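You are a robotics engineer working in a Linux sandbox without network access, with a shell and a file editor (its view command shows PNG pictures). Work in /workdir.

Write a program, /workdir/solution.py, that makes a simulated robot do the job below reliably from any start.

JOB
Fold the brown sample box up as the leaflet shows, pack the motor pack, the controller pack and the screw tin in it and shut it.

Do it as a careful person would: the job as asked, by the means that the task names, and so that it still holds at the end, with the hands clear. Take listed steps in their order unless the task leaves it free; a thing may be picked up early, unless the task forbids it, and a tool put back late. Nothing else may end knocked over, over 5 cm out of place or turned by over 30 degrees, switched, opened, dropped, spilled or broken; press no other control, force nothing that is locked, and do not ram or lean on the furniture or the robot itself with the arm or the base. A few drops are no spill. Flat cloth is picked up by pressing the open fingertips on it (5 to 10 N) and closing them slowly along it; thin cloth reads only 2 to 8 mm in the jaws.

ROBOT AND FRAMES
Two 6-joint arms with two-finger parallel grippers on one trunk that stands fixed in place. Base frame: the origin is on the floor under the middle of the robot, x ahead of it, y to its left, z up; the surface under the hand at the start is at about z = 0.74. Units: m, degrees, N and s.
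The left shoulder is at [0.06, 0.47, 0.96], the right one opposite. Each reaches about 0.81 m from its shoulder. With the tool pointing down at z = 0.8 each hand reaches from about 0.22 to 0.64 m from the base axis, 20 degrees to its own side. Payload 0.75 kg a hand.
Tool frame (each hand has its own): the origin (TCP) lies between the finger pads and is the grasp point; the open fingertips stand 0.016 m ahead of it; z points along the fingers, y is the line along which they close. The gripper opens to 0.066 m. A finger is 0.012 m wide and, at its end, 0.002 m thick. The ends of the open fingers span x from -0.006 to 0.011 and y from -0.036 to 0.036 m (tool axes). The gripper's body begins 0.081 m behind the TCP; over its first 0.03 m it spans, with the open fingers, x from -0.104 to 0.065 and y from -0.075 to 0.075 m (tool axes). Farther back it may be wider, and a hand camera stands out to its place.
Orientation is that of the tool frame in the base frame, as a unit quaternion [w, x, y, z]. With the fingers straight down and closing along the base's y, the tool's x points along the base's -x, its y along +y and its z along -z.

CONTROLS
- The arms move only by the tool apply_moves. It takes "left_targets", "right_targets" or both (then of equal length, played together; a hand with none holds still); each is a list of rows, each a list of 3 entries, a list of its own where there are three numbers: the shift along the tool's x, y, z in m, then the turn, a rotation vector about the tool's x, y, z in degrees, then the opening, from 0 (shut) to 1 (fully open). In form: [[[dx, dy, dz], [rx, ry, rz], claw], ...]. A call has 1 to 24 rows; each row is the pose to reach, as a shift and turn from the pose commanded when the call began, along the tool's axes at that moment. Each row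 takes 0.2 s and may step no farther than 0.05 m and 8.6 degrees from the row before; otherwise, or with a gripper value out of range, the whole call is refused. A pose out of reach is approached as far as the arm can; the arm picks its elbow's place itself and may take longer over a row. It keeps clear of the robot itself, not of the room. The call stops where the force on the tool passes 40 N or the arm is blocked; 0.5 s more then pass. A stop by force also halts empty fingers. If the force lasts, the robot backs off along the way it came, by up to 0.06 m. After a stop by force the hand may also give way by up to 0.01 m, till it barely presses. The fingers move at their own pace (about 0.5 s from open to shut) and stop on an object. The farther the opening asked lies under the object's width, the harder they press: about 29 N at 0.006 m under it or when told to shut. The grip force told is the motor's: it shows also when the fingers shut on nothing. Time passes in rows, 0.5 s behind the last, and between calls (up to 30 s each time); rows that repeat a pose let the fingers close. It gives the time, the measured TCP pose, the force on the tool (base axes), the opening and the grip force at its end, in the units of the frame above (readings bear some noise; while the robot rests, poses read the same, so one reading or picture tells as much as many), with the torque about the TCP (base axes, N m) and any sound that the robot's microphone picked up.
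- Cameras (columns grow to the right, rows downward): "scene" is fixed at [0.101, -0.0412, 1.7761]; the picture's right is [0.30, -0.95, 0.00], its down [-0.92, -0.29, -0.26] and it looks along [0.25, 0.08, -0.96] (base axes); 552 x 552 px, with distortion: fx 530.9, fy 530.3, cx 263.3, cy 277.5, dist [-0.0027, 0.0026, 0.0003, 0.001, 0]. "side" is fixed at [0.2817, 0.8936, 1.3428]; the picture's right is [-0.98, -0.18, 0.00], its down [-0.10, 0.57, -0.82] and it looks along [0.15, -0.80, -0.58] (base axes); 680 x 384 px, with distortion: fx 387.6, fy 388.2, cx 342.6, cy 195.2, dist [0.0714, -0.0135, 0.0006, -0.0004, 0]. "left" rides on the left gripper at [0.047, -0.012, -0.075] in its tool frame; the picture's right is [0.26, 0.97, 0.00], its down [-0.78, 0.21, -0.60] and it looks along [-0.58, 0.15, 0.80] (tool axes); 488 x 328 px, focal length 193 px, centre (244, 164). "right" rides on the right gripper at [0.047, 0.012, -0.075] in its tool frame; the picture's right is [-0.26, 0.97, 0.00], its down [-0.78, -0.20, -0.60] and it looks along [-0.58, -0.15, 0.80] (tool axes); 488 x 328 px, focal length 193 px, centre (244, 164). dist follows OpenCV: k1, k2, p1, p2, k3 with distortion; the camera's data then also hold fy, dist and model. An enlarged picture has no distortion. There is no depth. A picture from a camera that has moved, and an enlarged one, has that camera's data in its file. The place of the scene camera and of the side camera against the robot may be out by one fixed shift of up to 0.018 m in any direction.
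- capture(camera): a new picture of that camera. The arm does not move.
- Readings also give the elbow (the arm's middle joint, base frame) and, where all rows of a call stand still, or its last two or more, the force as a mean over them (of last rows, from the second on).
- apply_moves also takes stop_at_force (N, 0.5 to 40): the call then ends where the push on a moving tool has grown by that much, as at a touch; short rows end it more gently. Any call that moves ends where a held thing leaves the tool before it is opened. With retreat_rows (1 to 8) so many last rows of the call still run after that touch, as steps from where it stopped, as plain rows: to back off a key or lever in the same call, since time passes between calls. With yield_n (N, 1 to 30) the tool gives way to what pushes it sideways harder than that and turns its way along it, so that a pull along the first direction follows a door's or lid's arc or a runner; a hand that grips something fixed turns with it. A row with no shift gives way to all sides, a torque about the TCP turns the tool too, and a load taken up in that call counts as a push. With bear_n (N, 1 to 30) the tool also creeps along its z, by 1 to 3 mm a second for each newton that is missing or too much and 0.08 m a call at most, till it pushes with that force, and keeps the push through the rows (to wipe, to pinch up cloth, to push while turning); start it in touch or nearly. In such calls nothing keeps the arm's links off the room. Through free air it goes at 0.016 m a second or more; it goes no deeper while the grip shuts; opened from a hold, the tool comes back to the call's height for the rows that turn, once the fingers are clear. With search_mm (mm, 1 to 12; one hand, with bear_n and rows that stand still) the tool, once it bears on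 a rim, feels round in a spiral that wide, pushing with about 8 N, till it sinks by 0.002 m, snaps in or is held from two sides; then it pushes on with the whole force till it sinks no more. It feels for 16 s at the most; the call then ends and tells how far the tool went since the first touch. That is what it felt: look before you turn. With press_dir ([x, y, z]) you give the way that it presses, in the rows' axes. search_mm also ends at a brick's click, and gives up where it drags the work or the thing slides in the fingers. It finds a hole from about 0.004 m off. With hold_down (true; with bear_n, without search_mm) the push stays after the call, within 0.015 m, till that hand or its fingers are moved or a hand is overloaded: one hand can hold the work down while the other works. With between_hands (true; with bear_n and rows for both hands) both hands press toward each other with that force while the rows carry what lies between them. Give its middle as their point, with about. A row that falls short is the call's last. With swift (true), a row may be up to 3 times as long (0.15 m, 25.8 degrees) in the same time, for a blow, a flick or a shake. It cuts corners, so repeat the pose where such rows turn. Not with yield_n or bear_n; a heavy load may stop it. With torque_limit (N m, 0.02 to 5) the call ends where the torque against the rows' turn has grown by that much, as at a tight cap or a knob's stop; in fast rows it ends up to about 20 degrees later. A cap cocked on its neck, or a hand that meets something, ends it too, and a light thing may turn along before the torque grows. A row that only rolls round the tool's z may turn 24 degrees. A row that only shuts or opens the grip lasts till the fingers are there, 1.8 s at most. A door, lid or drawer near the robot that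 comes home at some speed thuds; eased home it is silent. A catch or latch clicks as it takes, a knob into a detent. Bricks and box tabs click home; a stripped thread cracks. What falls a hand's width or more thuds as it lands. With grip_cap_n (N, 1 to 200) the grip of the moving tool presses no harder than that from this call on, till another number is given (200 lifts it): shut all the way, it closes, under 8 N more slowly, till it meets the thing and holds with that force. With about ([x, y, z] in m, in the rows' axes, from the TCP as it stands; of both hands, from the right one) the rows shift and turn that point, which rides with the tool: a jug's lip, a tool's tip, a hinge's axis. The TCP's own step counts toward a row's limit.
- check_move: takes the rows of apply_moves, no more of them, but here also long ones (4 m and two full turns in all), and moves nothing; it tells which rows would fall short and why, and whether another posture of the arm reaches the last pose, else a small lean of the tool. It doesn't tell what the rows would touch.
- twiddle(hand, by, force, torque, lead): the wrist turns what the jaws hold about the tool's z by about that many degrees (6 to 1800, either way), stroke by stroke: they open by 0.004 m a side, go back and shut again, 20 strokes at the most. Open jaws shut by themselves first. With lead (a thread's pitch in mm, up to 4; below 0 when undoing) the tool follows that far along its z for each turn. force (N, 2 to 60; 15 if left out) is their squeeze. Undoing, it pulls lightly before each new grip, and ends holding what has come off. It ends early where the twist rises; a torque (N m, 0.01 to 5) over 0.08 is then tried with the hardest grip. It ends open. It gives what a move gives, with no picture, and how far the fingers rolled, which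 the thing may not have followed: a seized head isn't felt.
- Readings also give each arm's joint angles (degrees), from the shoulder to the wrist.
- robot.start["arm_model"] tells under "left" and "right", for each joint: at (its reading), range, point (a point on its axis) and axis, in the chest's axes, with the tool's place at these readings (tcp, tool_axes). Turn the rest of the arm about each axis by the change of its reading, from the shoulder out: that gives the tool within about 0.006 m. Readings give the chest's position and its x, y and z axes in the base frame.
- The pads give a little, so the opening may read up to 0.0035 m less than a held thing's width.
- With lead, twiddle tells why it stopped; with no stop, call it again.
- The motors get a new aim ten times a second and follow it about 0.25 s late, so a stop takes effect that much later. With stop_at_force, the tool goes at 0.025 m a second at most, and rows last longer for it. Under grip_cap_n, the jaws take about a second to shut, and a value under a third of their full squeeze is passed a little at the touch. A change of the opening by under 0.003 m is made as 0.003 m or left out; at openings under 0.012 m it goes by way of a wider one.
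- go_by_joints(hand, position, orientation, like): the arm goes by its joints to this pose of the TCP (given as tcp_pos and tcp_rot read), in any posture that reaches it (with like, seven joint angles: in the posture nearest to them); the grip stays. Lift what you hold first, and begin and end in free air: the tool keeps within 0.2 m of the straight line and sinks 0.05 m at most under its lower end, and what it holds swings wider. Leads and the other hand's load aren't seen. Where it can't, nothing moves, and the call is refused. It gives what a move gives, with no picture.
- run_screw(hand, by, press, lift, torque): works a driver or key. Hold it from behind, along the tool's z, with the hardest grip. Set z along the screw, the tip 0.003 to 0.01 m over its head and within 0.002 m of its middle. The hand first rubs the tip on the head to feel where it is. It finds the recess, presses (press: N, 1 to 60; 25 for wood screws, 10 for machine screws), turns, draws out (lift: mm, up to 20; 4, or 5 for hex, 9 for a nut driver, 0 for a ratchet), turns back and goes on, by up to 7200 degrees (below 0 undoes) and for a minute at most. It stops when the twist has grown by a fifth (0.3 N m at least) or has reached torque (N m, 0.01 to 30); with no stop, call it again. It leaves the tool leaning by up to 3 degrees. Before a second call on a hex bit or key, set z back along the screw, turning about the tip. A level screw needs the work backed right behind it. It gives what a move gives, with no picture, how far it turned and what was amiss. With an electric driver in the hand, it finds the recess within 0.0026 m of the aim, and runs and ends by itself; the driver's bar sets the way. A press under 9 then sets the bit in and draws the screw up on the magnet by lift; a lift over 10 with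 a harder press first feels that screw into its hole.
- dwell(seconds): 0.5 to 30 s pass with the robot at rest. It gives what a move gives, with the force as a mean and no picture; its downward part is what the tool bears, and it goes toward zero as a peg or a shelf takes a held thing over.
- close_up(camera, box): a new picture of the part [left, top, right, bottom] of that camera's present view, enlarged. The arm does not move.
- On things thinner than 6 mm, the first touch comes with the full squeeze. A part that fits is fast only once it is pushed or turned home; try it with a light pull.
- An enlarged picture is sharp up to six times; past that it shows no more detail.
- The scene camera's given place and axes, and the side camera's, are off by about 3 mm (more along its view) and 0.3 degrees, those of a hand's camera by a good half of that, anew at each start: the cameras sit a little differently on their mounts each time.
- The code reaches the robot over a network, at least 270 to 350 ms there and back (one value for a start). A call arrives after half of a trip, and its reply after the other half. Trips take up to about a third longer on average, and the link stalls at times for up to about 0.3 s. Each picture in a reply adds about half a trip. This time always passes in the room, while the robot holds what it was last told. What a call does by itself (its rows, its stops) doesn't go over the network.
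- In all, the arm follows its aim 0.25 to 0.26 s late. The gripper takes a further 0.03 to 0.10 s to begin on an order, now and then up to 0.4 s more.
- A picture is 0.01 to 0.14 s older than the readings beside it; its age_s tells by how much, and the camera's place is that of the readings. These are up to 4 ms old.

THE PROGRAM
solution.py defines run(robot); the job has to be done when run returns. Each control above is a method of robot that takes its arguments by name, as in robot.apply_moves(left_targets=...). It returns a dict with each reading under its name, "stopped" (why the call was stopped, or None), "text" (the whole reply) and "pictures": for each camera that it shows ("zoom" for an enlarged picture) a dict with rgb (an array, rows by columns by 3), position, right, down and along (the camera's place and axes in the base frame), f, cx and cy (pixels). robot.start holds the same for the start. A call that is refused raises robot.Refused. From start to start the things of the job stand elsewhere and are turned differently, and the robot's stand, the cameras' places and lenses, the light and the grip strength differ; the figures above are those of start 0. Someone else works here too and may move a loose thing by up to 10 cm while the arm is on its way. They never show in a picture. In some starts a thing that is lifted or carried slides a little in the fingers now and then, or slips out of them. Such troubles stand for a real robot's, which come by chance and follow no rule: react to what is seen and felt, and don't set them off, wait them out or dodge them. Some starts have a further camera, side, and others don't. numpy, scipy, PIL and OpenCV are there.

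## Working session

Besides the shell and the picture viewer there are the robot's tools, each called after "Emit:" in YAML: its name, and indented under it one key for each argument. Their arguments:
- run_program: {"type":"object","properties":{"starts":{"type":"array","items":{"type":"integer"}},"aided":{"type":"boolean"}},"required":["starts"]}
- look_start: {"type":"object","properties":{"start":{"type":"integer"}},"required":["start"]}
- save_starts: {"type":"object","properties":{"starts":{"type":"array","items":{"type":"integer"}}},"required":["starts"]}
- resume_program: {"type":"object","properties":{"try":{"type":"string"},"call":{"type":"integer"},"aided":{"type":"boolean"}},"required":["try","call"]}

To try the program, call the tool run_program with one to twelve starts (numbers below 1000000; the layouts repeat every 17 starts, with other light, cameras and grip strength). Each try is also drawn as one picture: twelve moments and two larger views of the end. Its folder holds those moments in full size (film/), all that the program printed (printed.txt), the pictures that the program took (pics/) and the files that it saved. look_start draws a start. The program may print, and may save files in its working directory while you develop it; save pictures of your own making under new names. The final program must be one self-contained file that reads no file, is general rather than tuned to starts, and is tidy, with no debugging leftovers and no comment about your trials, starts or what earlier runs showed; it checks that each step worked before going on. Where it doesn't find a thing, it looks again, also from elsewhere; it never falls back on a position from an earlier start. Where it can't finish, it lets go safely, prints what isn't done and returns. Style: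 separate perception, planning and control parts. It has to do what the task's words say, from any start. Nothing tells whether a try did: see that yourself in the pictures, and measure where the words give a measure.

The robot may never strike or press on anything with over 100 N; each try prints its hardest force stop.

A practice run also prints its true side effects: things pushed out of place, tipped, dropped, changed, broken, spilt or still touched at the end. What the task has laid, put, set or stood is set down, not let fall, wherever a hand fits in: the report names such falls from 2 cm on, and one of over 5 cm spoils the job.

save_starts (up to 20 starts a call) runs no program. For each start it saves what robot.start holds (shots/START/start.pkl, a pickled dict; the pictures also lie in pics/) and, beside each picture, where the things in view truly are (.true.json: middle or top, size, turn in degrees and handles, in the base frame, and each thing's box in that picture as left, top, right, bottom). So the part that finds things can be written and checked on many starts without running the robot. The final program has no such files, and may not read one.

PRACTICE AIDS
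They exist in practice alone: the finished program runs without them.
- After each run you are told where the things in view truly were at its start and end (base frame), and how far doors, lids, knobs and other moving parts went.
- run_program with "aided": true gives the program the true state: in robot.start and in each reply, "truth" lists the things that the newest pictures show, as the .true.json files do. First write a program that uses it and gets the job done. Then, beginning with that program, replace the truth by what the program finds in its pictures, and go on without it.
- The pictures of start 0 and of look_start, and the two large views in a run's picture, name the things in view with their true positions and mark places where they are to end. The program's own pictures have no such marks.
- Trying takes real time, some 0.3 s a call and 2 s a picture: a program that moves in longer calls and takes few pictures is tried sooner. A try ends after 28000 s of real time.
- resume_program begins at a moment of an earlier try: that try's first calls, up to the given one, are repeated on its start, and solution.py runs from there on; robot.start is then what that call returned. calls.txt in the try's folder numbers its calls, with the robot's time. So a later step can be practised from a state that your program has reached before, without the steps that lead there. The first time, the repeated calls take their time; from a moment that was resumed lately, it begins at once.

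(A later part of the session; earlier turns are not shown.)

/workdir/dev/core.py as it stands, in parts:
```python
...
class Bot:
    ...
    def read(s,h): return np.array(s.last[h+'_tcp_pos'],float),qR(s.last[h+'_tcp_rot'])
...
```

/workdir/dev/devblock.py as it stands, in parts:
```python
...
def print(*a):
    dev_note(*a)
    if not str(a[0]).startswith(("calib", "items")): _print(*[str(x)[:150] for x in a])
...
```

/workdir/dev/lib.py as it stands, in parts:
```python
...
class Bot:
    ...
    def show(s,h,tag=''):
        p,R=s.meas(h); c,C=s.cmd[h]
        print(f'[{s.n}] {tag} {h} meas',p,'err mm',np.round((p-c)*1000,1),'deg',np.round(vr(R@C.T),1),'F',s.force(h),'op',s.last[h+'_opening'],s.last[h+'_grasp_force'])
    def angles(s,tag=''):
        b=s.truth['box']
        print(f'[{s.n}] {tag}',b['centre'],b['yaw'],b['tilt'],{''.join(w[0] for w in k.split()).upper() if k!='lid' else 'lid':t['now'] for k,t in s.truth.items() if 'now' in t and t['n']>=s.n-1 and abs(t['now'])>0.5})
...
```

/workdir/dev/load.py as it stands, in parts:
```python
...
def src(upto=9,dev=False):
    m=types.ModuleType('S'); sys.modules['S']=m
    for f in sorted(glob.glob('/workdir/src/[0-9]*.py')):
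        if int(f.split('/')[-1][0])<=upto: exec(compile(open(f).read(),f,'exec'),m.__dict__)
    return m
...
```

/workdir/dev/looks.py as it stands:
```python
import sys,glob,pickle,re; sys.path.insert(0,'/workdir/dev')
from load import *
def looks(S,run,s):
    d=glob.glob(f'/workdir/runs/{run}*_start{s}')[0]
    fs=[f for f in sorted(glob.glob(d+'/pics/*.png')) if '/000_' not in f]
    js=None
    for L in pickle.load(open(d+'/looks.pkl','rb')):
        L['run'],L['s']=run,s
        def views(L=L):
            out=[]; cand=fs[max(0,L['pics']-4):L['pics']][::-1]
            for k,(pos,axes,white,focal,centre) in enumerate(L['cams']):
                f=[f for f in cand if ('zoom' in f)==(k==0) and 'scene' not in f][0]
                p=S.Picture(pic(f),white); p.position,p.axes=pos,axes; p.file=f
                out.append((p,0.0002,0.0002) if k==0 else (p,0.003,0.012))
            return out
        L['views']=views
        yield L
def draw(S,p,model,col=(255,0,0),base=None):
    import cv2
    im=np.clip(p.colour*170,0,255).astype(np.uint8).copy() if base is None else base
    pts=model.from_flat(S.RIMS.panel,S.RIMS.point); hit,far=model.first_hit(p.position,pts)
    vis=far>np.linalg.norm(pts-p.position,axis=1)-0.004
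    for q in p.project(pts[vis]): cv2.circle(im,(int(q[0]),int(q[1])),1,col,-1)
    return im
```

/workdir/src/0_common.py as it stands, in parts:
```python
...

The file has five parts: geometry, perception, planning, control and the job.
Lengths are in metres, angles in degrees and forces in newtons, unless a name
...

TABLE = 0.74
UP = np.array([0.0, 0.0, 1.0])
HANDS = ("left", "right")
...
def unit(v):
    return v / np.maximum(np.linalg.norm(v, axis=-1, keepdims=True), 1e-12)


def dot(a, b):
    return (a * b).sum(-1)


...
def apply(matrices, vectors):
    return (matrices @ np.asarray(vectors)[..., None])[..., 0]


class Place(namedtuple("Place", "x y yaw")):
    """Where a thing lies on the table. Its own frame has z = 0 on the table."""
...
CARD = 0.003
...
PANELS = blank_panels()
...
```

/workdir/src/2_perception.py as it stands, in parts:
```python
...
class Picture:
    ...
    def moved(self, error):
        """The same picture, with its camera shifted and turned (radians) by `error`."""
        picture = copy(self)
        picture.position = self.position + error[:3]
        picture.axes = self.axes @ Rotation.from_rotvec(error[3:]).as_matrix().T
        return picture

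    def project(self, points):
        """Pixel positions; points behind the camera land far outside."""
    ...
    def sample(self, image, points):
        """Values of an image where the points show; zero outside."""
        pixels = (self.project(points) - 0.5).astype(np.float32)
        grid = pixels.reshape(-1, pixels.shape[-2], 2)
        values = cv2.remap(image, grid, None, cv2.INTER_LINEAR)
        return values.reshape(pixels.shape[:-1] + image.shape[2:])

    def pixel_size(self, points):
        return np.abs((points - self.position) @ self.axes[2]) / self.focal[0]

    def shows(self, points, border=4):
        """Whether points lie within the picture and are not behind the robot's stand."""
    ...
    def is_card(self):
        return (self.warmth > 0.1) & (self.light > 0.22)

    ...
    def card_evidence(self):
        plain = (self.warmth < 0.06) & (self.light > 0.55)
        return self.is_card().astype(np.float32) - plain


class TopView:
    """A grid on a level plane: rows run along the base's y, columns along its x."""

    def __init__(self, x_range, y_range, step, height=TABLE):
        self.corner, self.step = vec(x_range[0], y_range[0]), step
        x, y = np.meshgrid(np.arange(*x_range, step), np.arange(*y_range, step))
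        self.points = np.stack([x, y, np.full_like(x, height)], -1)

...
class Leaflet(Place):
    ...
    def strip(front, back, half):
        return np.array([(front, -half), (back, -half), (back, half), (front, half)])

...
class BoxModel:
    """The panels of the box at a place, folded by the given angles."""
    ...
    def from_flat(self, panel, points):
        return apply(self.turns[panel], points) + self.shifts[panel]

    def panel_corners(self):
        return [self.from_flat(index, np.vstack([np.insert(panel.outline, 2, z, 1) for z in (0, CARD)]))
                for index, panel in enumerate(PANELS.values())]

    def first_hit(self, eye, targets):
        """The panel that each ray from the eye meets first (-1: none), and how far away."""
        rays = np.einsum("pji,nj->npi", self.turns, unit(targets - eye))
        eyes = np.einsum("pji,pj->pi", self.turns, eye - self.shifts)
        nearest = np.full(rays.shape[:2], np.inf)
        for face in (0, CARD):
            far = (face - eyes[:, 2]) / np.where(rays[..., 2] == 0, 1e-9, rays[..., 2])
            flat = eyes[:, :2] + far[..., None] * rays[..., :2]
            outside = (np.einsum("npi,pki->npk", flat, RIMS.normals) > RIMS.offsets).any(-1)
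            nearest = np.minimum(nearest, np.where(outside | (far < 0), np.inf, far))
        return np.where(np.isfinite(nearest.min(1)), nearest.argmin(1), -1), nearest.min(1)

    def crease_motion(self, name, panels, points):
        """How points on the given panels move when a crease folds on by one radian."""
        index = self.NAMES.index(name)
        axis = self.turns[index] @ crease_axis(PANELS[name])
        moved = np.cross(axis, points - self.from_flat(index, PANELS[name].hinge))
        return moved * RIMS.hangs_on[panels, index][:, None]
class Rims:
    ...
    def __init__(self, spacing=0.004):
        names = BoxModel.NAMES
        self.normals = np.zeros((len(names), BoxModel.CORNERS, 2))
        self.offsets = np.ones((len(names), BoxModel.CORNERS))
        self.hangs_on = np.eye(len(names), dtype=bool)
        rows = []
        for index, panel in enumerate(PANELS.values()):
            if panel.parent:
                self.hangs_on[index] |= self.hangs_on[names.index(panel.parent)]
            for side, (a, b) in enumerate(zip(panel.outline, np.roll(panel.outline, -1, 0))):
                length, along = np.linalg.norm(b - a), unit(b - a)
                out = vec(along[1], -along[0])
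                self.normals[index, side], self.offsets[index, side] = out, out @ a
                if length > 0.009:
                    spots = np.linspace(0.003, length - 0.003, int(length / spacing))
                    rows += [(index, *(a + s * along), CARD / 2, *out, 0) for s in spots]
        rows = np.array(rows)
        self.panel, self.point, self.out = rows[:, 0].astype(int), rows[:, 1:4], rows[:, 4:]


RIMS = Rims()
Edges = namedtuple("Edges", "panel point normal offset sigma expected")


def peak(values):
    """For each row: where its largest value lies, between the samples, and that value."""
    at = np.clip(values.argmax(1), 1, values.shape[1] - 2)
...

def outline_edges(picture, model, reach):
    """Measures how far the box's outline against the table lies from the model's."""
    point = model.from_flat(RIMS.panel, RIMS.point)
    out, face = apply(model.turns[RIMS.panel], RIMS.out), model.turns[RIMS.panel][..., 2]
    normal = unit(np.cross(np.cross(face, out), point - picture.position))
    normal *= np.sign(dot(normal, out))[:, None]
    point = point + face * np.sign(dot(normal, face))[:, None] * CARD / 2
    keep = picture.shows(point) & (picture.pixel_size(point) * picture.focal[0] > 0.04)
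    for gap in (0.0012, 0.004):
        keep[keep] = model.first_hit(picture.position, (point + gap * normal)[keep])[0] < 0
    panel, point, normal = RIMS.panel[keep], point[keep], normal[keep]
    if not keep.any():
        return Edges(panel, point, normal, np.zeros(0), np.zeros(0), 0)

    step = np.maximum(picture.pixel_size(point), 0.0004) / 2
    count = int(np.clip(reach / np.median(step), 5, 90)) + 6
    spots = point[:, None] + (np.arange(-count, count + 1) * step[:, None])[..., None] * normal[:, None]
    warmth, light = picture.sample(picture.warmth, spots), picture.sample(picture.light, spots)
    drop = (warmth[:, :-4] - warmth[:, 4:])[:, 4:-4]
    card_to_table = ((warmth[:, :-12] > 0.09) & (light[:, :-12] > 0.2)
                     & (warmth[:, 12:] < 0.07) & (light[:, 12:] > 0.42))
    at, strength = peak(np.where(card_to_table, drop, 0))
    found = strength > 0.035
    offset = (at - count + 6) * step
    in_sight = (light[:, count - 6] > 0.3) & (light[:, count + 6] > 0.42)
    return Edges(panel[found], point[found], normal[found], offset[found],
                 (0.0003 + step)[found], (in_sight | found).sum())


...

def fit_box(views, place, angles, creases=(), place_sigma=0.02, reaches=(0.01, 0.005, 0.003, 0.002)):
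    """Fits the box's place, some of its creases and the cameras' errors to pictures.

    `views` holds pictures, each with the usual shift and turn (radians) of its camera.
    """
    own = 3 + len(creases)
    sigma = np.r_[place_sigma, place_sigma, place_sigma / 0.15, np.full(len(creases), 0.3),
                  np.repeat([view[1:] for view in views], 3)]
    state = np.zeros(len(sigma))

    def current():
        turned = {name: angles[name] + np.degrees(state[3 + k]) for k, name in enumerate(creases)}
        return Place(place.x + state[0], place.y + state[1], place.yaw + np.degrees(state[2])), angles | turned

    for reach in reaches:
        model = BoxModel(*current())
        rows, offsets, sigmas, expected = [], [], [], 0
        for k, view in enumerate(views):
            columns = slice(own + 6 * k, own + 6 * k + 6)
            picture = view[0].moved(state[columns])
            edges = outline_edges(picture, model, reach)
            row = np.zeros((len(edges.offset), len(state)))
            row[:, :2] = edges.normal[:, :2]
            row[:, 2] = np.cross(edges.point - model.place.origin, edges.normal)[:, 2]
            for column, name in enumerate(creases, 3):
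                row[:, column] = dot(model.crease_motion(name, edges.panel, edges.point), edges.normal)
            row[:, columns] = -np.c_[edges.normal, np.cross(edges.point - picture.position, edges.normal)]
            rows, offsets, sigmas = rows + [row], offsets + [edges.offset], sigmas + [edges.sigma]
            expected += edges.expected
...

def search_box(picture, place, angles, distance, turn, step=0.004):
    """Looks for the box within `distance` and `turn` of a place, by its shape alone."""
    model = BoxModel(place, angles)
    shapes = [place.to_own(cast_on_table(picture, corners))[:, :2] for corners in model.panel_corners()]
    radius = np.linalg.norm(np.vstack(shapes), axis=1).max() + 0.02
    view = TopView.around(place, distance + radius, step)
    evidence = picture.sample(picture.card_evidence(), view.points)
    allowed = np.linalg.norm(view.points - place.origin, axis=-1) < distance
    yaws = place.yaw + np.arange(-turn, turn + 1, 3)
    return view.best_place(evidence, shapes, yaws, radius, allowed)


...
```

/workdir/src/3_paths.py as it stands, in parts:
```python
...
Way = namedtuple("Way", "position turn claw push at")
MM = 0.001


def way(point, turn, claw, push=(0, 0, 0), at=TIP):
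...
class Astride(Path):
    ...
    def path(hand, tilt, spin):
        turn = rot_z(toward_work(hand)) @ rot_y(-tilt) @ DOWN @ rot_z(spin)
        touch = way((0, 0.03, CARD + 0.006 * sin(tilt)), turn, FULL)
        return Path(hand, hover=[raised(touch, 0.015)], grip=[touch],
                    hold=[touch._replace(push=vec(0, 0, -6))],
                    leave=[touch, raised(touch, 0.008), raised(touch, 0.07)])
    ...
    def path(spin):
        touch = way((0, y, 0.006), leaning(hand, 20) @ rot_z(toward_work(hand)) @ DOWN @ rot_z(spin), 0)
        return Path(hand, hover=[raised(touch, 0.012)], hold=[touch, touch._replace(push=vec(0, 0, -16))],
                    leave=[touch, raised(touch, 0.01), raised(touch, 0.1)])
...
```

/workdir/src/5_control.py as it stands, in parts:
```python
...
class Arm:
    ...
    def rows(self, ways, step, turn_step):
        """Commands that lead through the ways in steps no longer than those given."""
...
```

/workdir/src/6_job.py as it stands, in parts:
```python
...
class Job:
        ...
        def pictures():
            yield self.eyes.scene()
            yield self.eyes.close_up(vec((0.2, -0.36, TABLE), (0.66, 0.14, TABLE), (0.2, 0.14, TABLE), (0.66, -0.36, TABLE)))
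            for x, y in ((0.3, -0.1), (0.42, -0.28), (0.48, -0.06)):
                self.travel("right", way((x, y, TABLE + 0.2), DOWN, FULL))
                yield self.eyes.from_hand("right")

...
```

View /workdir/v/m.png

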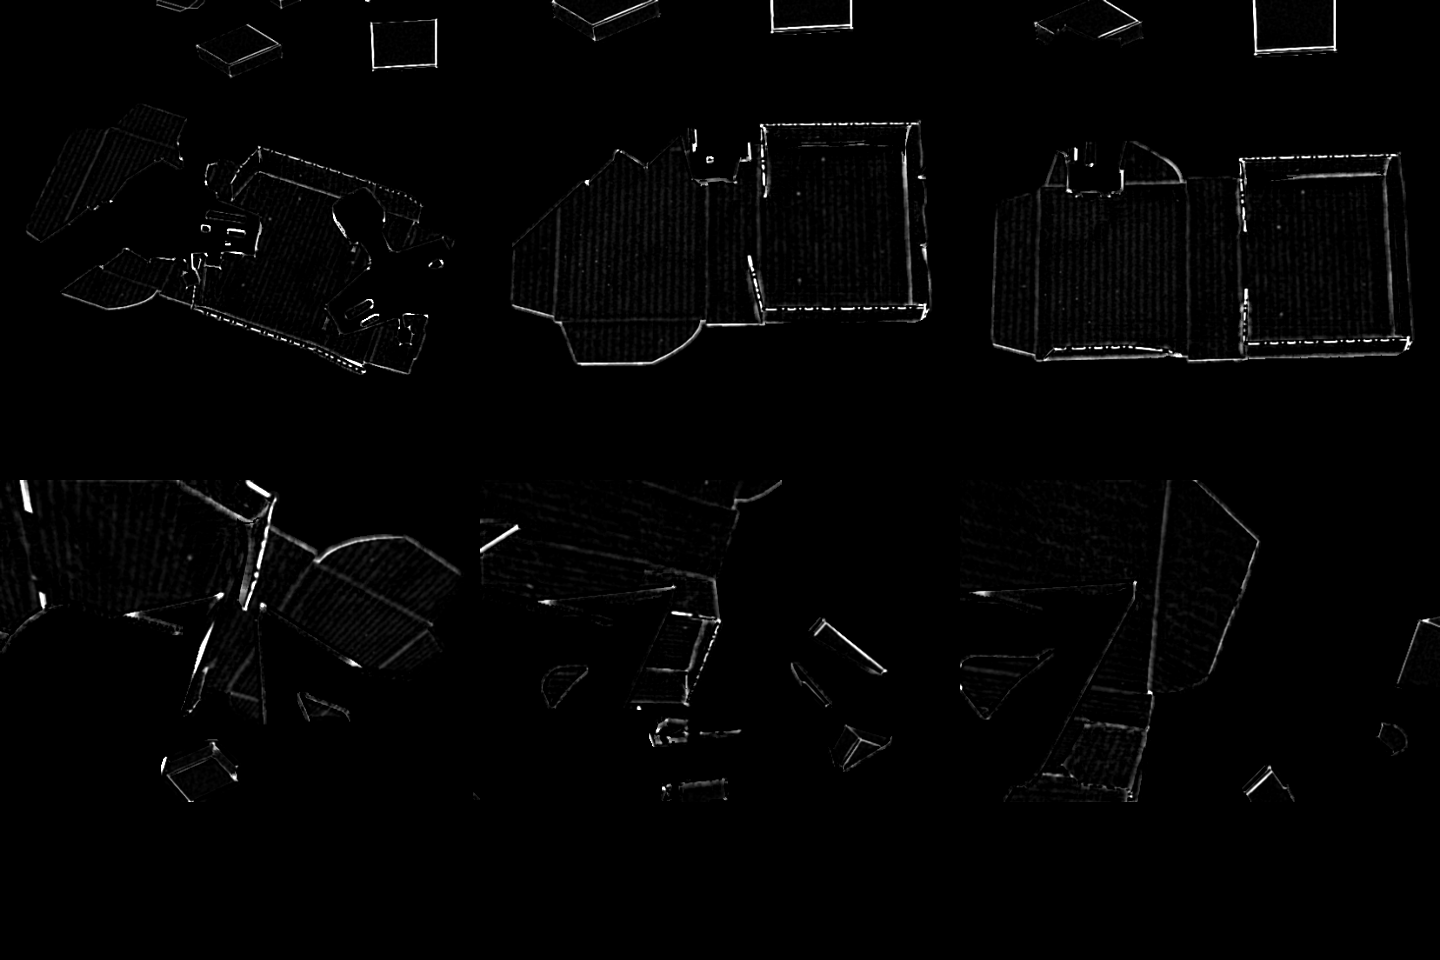

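```bash
cd /workdir; python3 - <<'EOF'
import re
p='/workdir/src/2_perception.py'; s=open(p).read()
s=s.replace('''        return self.is_card().astype(np.float32) - plain

''','''        return self.is_card().astype(np.float32) - plain

    def cut_evidence(self, pixel_size):
        """Up to 1 on the thin dark lines and dashes by which the card's cut edges show."""
        disc = cv2.getStructuringElement(cv2.MORPH_ELLIPSE, (max(5, int(0.006 / pixel_size) | 1),) * 2)
        around = cv2.morphologyEx(self.light, cv2.MORPH_CLOSE, disc)
        depth = (1 - self.light / np.maximum(around, 0.05)) * cv2.dilate(self.is_card().astype(np.uint8), disc)
        return cv2.GaussianBlur(np.clip(5 * depth - 0.3, 0, 1), (0, 0), 0.001 / pixel_size)

''')
s=s.replace('''    def panel_corners(self):
        return [self.from_flat(index, np.vstack([np.insert(panel.outline, 2, z, 1) for z in (0, CARD)]))
                for index, panel in enumerate(PANELS.values())]
''','''    def panel_corners(self):
        return [self.from_flat(index, corners) for index, corners in enumerate(RIMS.corners)]

    def silhouette(self, picture, panels):
        """A mask of the chosen panels in a picture."""
        mask = np.zeros(picture.light.shape, np.uint8)
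        for index in np.flatnonzero(panels):
            pixels = np.round(16 * (picture.project(self.from_flat(index, RIMS.corners[index])) - 0.5))
            cv2.fillConvexPoly(mask, cv2.convexHull(pixels.astype(np.int32)), 1, shift=4)
        return mask

    def cut_edges(self, picture, panels):
        """Points on the chosen panels' cut edges that show, and how squarely they face the camera."""
        chosen = panels[RIMS.panel] & RIMS.is_cut
        points = self.from_flat(RIMS.panel[chosen], RIMS.point[chosen])
        facing = dot(apply(self.turns[RIMS.panel[chosen]], RIMS.out[chosen]), unit(picture.position - points))
        keep = (facing > 0.1) & picture.shows(points)
        distance = np.linalg.norm(points[keep] - picture.position, axis=1)
        keep[keep] = self.first_hit(picture.position, points[keep])[1] > distance - 0.003
        return points[keep], facing[keep]
''')
s=s.replace('''        self.panel, self.point, self.out = rows[:, 0].astype(int), rows[:, 1:4], rows[:, 4:]
''','''        self.panel, self.point, self.out = rows[:, 0].astype(int), rows[:, 1:4], rows[:, 4:]
        self.corners = [np.vstack([np.insert(panel.outline, 2, z, 1) for z in (0, CARD)]) for panel in PANELS.values()]
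        beyond = np.einsum("ni,pki->npk", (self.point + 0.0007 * self.out)[:, :2], self.normals) - self.offsets
        self.is_cut = (beyond > 0).any(2).all(1)

    def hanging_on(self, creases):
        """For each panel, whether one of the creases moves it."""
        return self.hangs_on[:, [BoxModel.NAMES.index(name) for name in creases]].any(1)
''')
s=s.replace('''def outline_edges(picture, model, reach):''','''def outline_edges(picture, model, reach, ignored):''')
s=s.replace('''    keep = picture.shows(point) & (picture.pixel_size(point) * picture.focal[0] > 0.04)
''','''    keep = picture.shows(point) & (picture.pixel_size(point) * picture.focal[0] > 0.04) & ~ignored[RIMS.panel]
''')
s=s.replace('''def fit_box(views, place, angles, creases=(), place_sigma=0.02, reaches=(0.01, 0.005, 0.003, 0.002)):
    """Fits the box's place, some of its creases and the cameras' errors to pictures.

    `views` holds pictures, each with the usual shift and turn (radians) of its camera.
    """
    own = 3 + len(creases)
    sigma = np.r_[place_sigma, place_sigma, place_sigma / 0.15, np.full(len(creases), 0.3),
''','''def fit_box(views, place, angles, unknown=(), place_sigma=0.02, reaches=(0.01, 0.005, 0.003, 0.002)):
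    """Fits the box's place, its bent creases and the cameras' errors to pictures.

    `views` holds pictures, each with the usual shift and turn (radians) of its camera.
    What hangs on the `unknown` creases is left out.
    """
    creases = [name for name, angle in angles.items() if angle > 5]
    own = 3 + len(creases)
    sigma = np.r_[place_sigma, place_sigma, place_sigma / 0.15, np.full(len(creases), 0.04),
''')
s=s.replace("edges = outline_edges(picture, model, reach)","edges = outline_edges(picture, model, reach, RIMS.hanging_on(unknown))")
s=s.replace('''def search_box(picture''','''class CreaseGauge:
    """Rates angles for some creases by what one picture shows of the panels that hang on them."""

    def __init__(self, picture, model, creases):
        self.picture, self.moving = picture, RIMS.hanging_on(creases)
        corners = np.vstack([points for points, moves in zip(model.panel_corners(), self.moving) if moves])
        size = max(np.linalg.norm(corners.mean(0) - picture.position), 0.1) / picture.focal[0]
        self.card = picture.card_evidence() * (1 - model.silhouette(picture, ~self.moving)) * (size / MM)**2
        self.cuts = picture.cut_evidence(size)
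        for x, y in picture.project(model.cut_edges(picture, ~self.moving)[0]):
            cv2.circle(self.cuts, (int(x), int(y)), int(0.0025 / size), 0, -1)

    def rating(self, model):
        """In square mm of card that lies where the model has it; a cut edge counts as a strip."""
        points, facing = model.cut_edges(self.picture, self.moving)
        cuts = (self.picture.sample(self.cuts, points) - 0.15) @ np.minimum(2 * facing, 1) if len(points) else 0
        return cv2.sumElems(self.card * model.silhouette(self.picture, self.moving))[0] + CUT_WEIGHT * cuts


CUT_WEIGHT = 40


def measure_creases(pictures, place, angles, ranges):
    """The angles, each within its range, that fit the pictures best. Unseen creases keep theirs."""
    gauges = [CreaseGauge(picture, BoxModel(place, angles), ranges) for picture in pictures]

    def rating(values):
        model = BoxModel(place, angles | dict(zip(ranges, values)))
        doubt = sum(min(abs(value - angles[name]), 30) for name, value in zip(ranges, values))
        return sum(gauge.rating(model) for gauge in gauges) - 3 * doubt

    step = 2.0 * 2**len(ranges) - 1
    best = max(product(*(np.arange(low, high + 1, step) for low, high in ranges.values())), key=rating)
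    while step > 0.8:
        step /= 2
        best = max(product(*([value - step, value, value + step] for value in best)), key=rating)
    return dict(zip(ranges, best))


def search_box(picture''')
open(p,'w').write(s)
p='/workdir/src/0_common.py'; s=open(p).read()
s=s.replace('TABLE = 0.74\n','MM = 0.001\nTABLE = 0.74\n').replace("five parts: geometry, perception, planning, control and the job","five parts: geometry, perception, planning, control and the job"); open(p,'w').write(s)
p='/workdir/src/3_paths.py'; s=open(p).read()
s=s.replace('MM = 0.001\n',''); open(p,'w').write(s)
EOF
cat > dev/t_ang.py <<'EOF'
import sys,time; sys.path.insert(0,'/workdir/dev')
from looks import *
S=src(2); run=sys.argv[1]
R={'side':(0,100),'ear':(0,110),'inner wall':(0,50),'wing':(0,110),'flap':(0,80)}
out={}
for s in map(int,sys.argv[2].split(',')):
    for L in looks(S,run,s):
        c=L['creases']
        if len(c)!=1 or c[0] in('front wall','lid') or len(L['cams'])<2: continue
        c=c[0]; key=[k for k in R if c.endswith(k)][0]
        if L['stage']==4 and L['true'].get('front wall',0)>5: continue
        V=L['views'](); t=time.time()
        ang={k:(0. if abs(v)<4 else v) for k,v in L['prior'][1].items()}
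        fit=S.fit_box(V,S.Place(*L['prior'][0]),ang,[c],reaches=(0.02,0.012,0.006,0.003,0.002))
        P=[v[0].moved(e) for v,e in zip(V,fit.errors)]
        a=S.measure_creases(P,fit.place,fit.angles,{c:R[key]})[c]
        a1=S.measure_creases(P[:1],fit.place,fit.angles,{c:R[key]})[c]
        a2=S.measure_creases(P[1:],fit.place,fit.angles,{c:R[key]})[c]
        tr=L['true'].get(c,-99); out.setdefault((L['stage'],c),[]).append((s,L['n'],tr,a-tr,a1-tr,a2-tr,ang[c]-tr))
print(time.time()-t)
for k,v in out.items():
    v=np.array(v); print(k,len(v),'median abs',np.median(np.abs(v[:,3:]),0).round(1),'mean',np.median(v[:,3]).round(1),'bad',[tuple(int(round(x)) for x in r[:6]) for r in v if abs(r[3])>5])
EOF
python3 dev/t_ang.py 057 0,1,2,3,4,5,9
```

```text
0.18543672561645508
(0, 'far side') 21 median abs [ 1.5 13.   1.1  1.5] mean -0.4 bad [(0, 70, 24, -9, -13, -2), (0, 77, 41, -33, -36, -1), (2, 79, 25, -13, -18, -2), (2, 86, 40, -38, -40, 2), (4, 86, 23, -11, -14, 4), (5, 70, 24, -16, -16, -2), (9, 205, 23, -14, -15, 0)]
(1, 'near side') 28 median abs [1.5 1.9 0.8 1.6] mean -1.0 bad [(3, 130, 76, 19, -1, 19), (5, 125, 76, 17, -1, 17), (9, 260, 76, 16, -2, 16)]
(2, 'far back ear') 7 median abs [1.  1.3 1.  1.9] mean 0.3 bad [(0, 147, 125, -15, -45, -15)]
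(2, 'near back ear') 10 median abs [19.4 15.9 20.1  9.7] mean 0.9 bad [(0, 161, 40, 59, 50, 58), (0, 172, 36, -38, 39, -38), (0, 215, 124, -43, -49, -43), (3, 181, 46, 58, 29, 58), (4, 277, 62, 36, 35, 40)]
(3, 'far front ear') 7 median abs [1.  1.2 1.1 1.9] mean 1.0 bad []
(3, 'near front ear') 7 median abs [1.4 2.  1.8 1.1] mean 1.4 bad []
(4, 'inner wall') 17 median abs [ 6.4  0.8 10.2  2.9] mean -1.6 bad [(0, 262, 13, -12, -3, -16), (1, 221, 14, -8, -1, -16), (2, 214, 12, -10, -3, -14), (3, 289, 20, -5, -2, -16), (4, 364, 0, 6, 0, 9), (4, 378, 0, 6, 0, 10), (4, 385, 0, 6, 0, 9), (4, 392, 0, 6, 0, 9), (4, 399, 0, 6, 0, 9), (4, 406, 0, 6, 0, 10), (4, 424, 14, -11, -2, -16), (5, 202, 16, -11, -2, -16), (9, 338, 12, -12, -1, -14)]
(5, 'far back ear') 2 median abs [0.6 0.7 1.  4.6] mean 0.4 bad []
(5, 'near back ear') 2 median abs [2.4 5.  2.4 4.8] mean -2.4 bad []
(6, 'near wing') 5 median abs [1.7 1.7 0.8 2.8] mean -0.5 bad []
(7, 'far wing') 6 median abs [2.2 2.3 3.8 2.2] mean 2.2 bad []
(8, 'flap') 4 median abs [2.9 1.4 3.2 5.1] mean -2.9 bad []
```

```bash
cd /workdir && ls && wc -l src/* dev/*.py && cat build.py && cat src/0_common.py src/1_arm.py
```

```text
build.py
dev
pics
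runs
shots
solution.py
src
start0
tools_truth.py
v
   209 src/0_common.py
   122 src/1_arm.py
   573 src/2_perception.py
   448 src/3_paths.py
   303 src/4_planner.py
   319 src/5_control.py
   504 src/6_job.py
    29 dev/chain2d.py
   175 dev/core.py
    79 dev/devblock.py
    32 dev/dry.py
    25 dev/kin.py
    13 dev/lg.py
   104 dev/lib.py
    23 dev/load.py
    24 dev/looks.py
    22 dev/mont.py
    49 dev/outline.py
    11 dev/plot.py
   340 dev/sk.py
    22 dev/t_ang.py
    17 dev/t_plan.py
    26 dev/t_survey.py
    16 dev/vis.py
  3485 total
import glob,sys,json
s=''.join(open(f).read() for f in sorted(glob.glob('/workdir/src/[0-9]*.py')))
if sys.argv[1:2]==['final']:
    s=''.join(l for l in s.splitlines(True) if not l.rstrip().endswith('# DEV'))
else:
    s+=open('/workdir/dev/devblock.py').read().replace('DEVCFG = {}','DEVCFG = dict(%s)'%','.join(sys.argv[1:]))
compile(s,'solution.py','exec'); open('/workdir/solution.py','w').write(s); print(len(s.splitlines()),'lines')
"""Folds the flat sample box up, packs the three things into it and shuts it.

The file has five parts: geometry, perception, planning, control and the job.
Lengths are in metres, angles in degrees and forces in newtons, unless a name
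or a comment says otherwise.
"""
from collections import namedtuple
from copy import copy
from itertools import product

import cv2
import numpy as np
from scipy.spatial import cKDTree
from scipy.spatial.transform import Rotation

# =============================================================================
# Geometry
# =============================================================================

MM = 0.001
TABLE = 0.74
UP = np.array([0.0, 0.0, 1.0])
HANDS = ("left", "right")


class Trouble(Exception):
    """A step cannot be done, or did not work."""


def vec(*values):
    return np.array(values, float)


def unit(v):
    return v / np.maximum(np.linalg.norm(v, axis=-1, keepdims=True), 1e-12)


def dot(a, b):
    return (a * b).sum(-1)


def sin(angle):
    return np.sin(np.radians(angle))


def cos(angle):
    return np.cos(np.radians(angle))


def atan(y, x):
    return np.degrees(np.arctan2(y, x))


def wrap(angle, period=360):
    return (angle + period / 2) % period - period / 2


def axis_turn(axis, angle):
    """Rotation matrices about a coordinate axis; the angle may be an array."""
    i, j = (axis + 1) % 3, (axis + 2) % 3
    turn = np.zeros(np.shape(angle) + (3, 3))
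    turn[..., axis, axis] = 1
    turn[..., i, i] = turn[..., j, j] = cos(angle)
    turn[..., j, i] = sin(angle)
    turn[..., i, j] = -sin(angle)
    return turn


def rot_x(angle):
    return axis_turn(0, angle)


def rot_y(angle):
    return axis_turn(1, angle)


def rot_z(angle):
    return axis_turn(2, angle)


def from_rotvec(rotvec):
    return Rotation.from_rotvec(np.radians(rotvec)).as_matrix()


def to_rotvec(matrix):
    return np.degrees(Rotation.from_matrix(matrix).as_rotvec())


def apply(matrices, vectors):
    return (matrices @ np.asarray(vectors)[..., None])[..., 0]


class Place(namedtuple("Place", "x y yaw")):
    """Where a thing lies on the table. Its own frame has z = 0 on the table."""

    @property
    def origin(self):
        return vec(self.x, self.y, TABLE)

    @property
    def turn(self):
        return rot_z(self.yaw)

    def to_base(self, points):
        return np.asarray(points, float) @ self.turn.T + self.origin

    def to_own(self, points):
        return (np.asarray(points, float) - self.origin) @ self.turn

    def toward(self, other, share):
        return Place(*(vec(*self) + share * (vec(*other) - vec(*self))))

    def distance(self, other, arm=0.15):
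        """How far a point `arm` away from the middle is moved, at the most."""
        turned = np.radians(abs(wrap(self.yaw - other.yaw)))
        return np.hypot(self.x - other.x, self.y - other.y) + arm * turned


# The box's frame has its origin under the middle of the base, y toward the lid
# and x toward the side that is far from the robot. Each panel hangs on its
# parent by a crease through `hinge`, from which it extends toward the azimuth
# `out`. Outlines are those of the flat blank; a fold angle of 0 is flat.
CARD = 0.003
Panel = namedtuple("Panel", "parent hinge out outline")


def blank_panels():
    def panel(parent, hinge, out, outline):
        outline = np.array(outline) / 1000
        hull = cv2.convexHull(outline.astype(np.float32), returnPoints=False)[:, 0]
        return Panel(parent, vec(*hinge, 1000 * CARD / 2) / 1000, out, outline[hull])

    def across(*half):
        return list(half) + [(-x, y) for x, y in half]

    panels = {
        "base": panel(None, (0, 0), 0, across((91.5, -76.5), (91.5, 76.5))),
        "front wall": panel("base", (0, -76.5), -90, across((93, -76.5), (93, -126))),
        "wall top": panel("front wall", (0, -126), -90, across((89, -126), (89, -133))),
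        "inner wall": panel("wall top", (0, -133), -90, across((89, -133), (86.3, -179))),
        "back wall": panel("base", (0, 76.5), 90, across((91, 76.5), (91, 125.7))),
        "lid": panel("back wall", (0, 125.7), 90, across((88, 125.7), (88, 268.4))),
        "flap": panel("lid", (0, 268.4), 90, across((82, 268.4), (71, 309))),
    }
    for side, sign, out in (("far", 1, 0), ("near", -1, 180)):
        for name, parent, hinge, way, outline in (
            ("side", "base", (91.5, 0), out,
             [(91.5, -73.5), (140.8, -73.5), (140.8, 73.5), (91.5, 73.5)]),
            ("front ear", side + " side", (116, -73.5), -90,
             [(94.3, -73.5), (94.3, -133), (129, -133), (139, -113.2), (139, -73.5)]),
            ("back ear", side + " side", (116, 73.5), 90,
             [(94.3, 73.5), (139, 73.5), (139, 109.5), (129, 129), (94.3, 129)]),
            ("wing", "lid", (88.5, 197), out,
             [(88, 131.6), (103, 139), (111, 148), (120, 161), (128, 176.5), (128, 246), (88, 262)]),
            ("tab", "inner wall", (50, -179), -90,
             [(33, -179), (35, -182.3), (66, -182.3), (68, -179)]),
        ):
            panels[f"{side} {name}"] = panel(parent, (sign * hinge[0], hinge[1]), way,
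                                             [(sign * x, y) for x, y in outline])
    return panels


PANELS = blank_panels()
SIDES = {"far": 1, "near": -1}


def crease_axis(panel):
    return vec(sin(panel.out), -cos(panel.out), 0)


def panel_frames(place, angles):
    """For each panel, the turn and shift that take flat points to the base frame."""
    frames = {}
    for name, panel in PANELS.items():
        turn, shift = frames[panel.parent] if panel.parent else (place.turn, place.origin)
        if angles.get(name):
            fold = from_rotvec(crease_axis(panel) * angles[name])
            turn, shift = turn @ fold, shift + turn @ (panel.hinge - fold @ panel.hinge)
        frames[name] = turn, shift
    return frames


def box_corners(place, angles):
    """The corners of all panels, in the base frame."""
    return np.vstack([np.c_[PANELS[name].outline, np.full(len(PANELS[name].outline), CARD / 2)]
                      @ turn.T + shift for name, (turn, shift) in panel_frames(place, angles).items()])


# Length (along the thing's own x), width, height, and the turn after which it looks the same.
Item = namedtuple("Item", "length width height period")
ITEMS = {
    "motor pack": Item(0.052, 0.052, 0.022, 90),
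    "controller pack": Item(0.072, 0.038, 0.020, 180),
    "screw tin": Item(0.042, 0.042, 0.020, 15),
}


def item_outline(name):
    item = ITEMS[name]
    if name == "screw tin":
        around = np.arange(0, 360, 22.5)
        return np.c_[cos(around), sin(around)] * item.width / 2
    return np.array([(1, 1), (-1, 1), (-1, -1), (1, -1)]) * vec(item.length, item.width) / 2


def item_radius(name):
    return np.linalg.norm(item_outline(name), axis=1).max()


# Tool frame: fingers straight down, closing along the base's y.
DOWN = np.diag([-1.0, 1.0, -1.0])
FULL = 0.066
TIP = vec(0.002, 0, 0.016)
# The robot's stand overhangs the table's near edge: its front, underside and top.
STAND_FRONT, STAND_UNDER, STAND_TOP = 0.187, 0.795, 0.86


class Linkage:
    """Closed-form kinematics of one arm. Joint angles count alike for both arms."""

    MOVING = [0, 1, 3, 4, 5, 6]
    TOOL = np.array([[0.0, 0, 1], [0, 1, 0], [-1, 0, 0]])
    LEAST_BEND = 6

    def __init__(self, start, hand):
        model = start["arm_model"][hand]
        points = np.array(model["point"]) + start["chest position"]
        self.signs = vec(-1, 1, 1, -1, 1, -1) if hand == "left" else np.ones(6)
        self.limits = np.array(model["range"])[self.MOVING]
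        self.limits[4, 0] = self.LEAST_BEND
        self.shoulder = points[1]
        upper = points[3] - points[1]
        self.upper = np.linalg.norm(upper)
        self.fore = np.linalg.norm(points[5] - points[3])
        self.hand = np.linalg.norm(vec(*model["tcp"]) + start["chest position"] - points[5])
        out = rot_z(self.from_readings(model["at"])[0])[:, 0]
        self.crook = atan(upper @ out, upper[2]) - model["at"][1]

    def from_readings(self, readings):
        return np.array(readings)[self.MOVING] * self.signs

    def to_readings(self, joints):
        return [float(a) for a in np.insert(joints * self.signs, 2, 0)]

    def chain(self, joints):
        """TCP, tool axes, and a point on each joint's axis with that axis."""
        swing, lift, bend, roll, pitch, spin = np.moveaxis(joints, -1, 0)
        plane = rot_z(swing)
        elbow = self.shoulder + self.upper * (plane @ rot_y(lift + self.crook))[..., 2]
        fore = plane @ rot_y(lift + bend - 90)
        wrist = elbow + self.fore * fore[..., 0]
        bent = fore @ rot_x(roll) @ rot_y(pitch)
        shoulder = np.broadcast_to(self.shoulder, elbow.shape)
        points = np.stack([shoulder, shoulder, elbow, wrist, wrist, wrist], -2)
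        axes = np.stack([plane[..., 2], plane[..., 1], plane[..., 1],
                         fore[..., 0], bent[..., 1], bent[..., 0]], -2)
        return wrist + self.hand * bent[..., 0], bent @ rot_x(spin) @ self.TOOL, points, axes

    def pose(self, joints):
        return self.chain(joints)[:2]

    def solve(self, position, turn):
        """Joint angles for tool poses, and how many degrees the tightest joint has to spare."""
        reach = position - self.hand * turn[..., 2] - self.shoulder
        out, up = np.hypot(reach[..., 0], reach[..., 1]), reach[..., 2]
        fold = (out**2 + up**2 - self.upper**2 - self.fore**2) / (2 * self.upper * self.fore)
        elbow = np.degrees(np.arccos(np.clip(fold, -1, 1)))
        swing = atan(reach[..., 1], reach[..., 0])
        lift = atan(out, up) - atan(self.fore * sin(elbow), self.upper + self.fore * cos(elbow))
        wrist = np.swapaxes(rot_z(swing) @ rot_y(lift + elbow - 90), -1, -2) @ turn @ self.TOOL.T
        joints = np.stack([swing, lift - self.crook, elbow + self.crook,
                           atan(wrist[..., 1, 0], -wrist[..., 2, 0]),
                           np.degrees(np.arccos(np.clip(wrist[..., 0, 0], -1, 1))),
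                           atan(wrist[..., 0, 1], wrist[..., 0, 2])], -1)
        spare = np.minimum(joints - self.limits[:, 0], self.limits[:, 1] - joints).min(-1)
        return joints, np.minimum(spare, (1 - fold) * 180 - 4)

    def weight_torques(self, joints):
        """Rough torques (N m) that the arm's own weight puts on its joints."""
        tcp, turn, points, axes = self.chain(joints)
        shoulder, elbow, wrist = points[..., 1, :], points[..., 2, :], points[..., 4, :]
        torques = np.zeros(np.shape(joints))
        for mass, middle, last in ((1.2, (shoulder + elbow) / 2, 1), (1.0, (elbow + wrist) / 2, 2),
                                   (0.4, wrist, 3), (0.9, tcp - 0.12 * turn[..., 2], 5)):
            about = dot(np.cross(middle[..., None, :] - points, -9.8 * mass * UP), axes)
            torques[..., :last + 1] += about[..., :last + 1]
        return torques


class Misalignment:
    """How an arm and its camera truly stand against what the motors read.

    The 18 terms, in units of their usual size, are an offset and a sag under
    weight for each joint, and the shift and turn of the camera on its mount.
    """

    OFFSET = 2.0
    SAG = np.degrees([0, 0.002, 0.002, 0.006, 0.006, 0])
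    MOUNT = vec(0.0015, 0.0015, 0.0015, 0.0035, 0.0035, 0.0035)

    def __init__(self, linkage):
        self.linkage = linkage
        self.terms = np.zeros(18)

    def bend(self, joints):
        sag = self.SAG * self.linkage.weight_torques(joints)
        return self.terms[:6] * self.OFFSET + self.terms[6:12] * sag

    def true_joints(self, motor_joints):
        return motor_joints + self.bend(motor_joints)

    def motor_joints(self, true_joints):
        return true_joints - self.bend(true_joints - self.bend(true_joints))

    def camera_error(self, joints, camera_position):
        """The shift and turn (radians) from the camera's read place to its true one."""
        read_tcp, read_turn = self.linkage.pose(joints)
        tcp, turn = self.linkage.pose(self.true_joints(joints))
        mount = self.terms[12:] * self.MOUNT
        error = turn @ Rotation.from_rotvec(mount[3:]).as_matrix() @ read_turn.T
        position = tcp + turn @ ((camera_position - read_tcp) @ read_turn + mount[:3])
        return np.r_[position - camera_position, Rotation.from_matrix(error).as_rotvec()]

    def camera_jacobian(self, joints, camera_position):
        _, turn, points, axes = self.linkage.chain(self.true_joints(joints))
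        by_joint = np.radians(np.vstack([np.cross(axes, camera_position - points).T, axes.T]))
        return np.hstack([by_joint * self.OFFSET,
                          by_joint * self.SAG * self.linkage.weight_torques(joints),
                          np.kron(np.eye(2), turn) * self.MOUNT])
```

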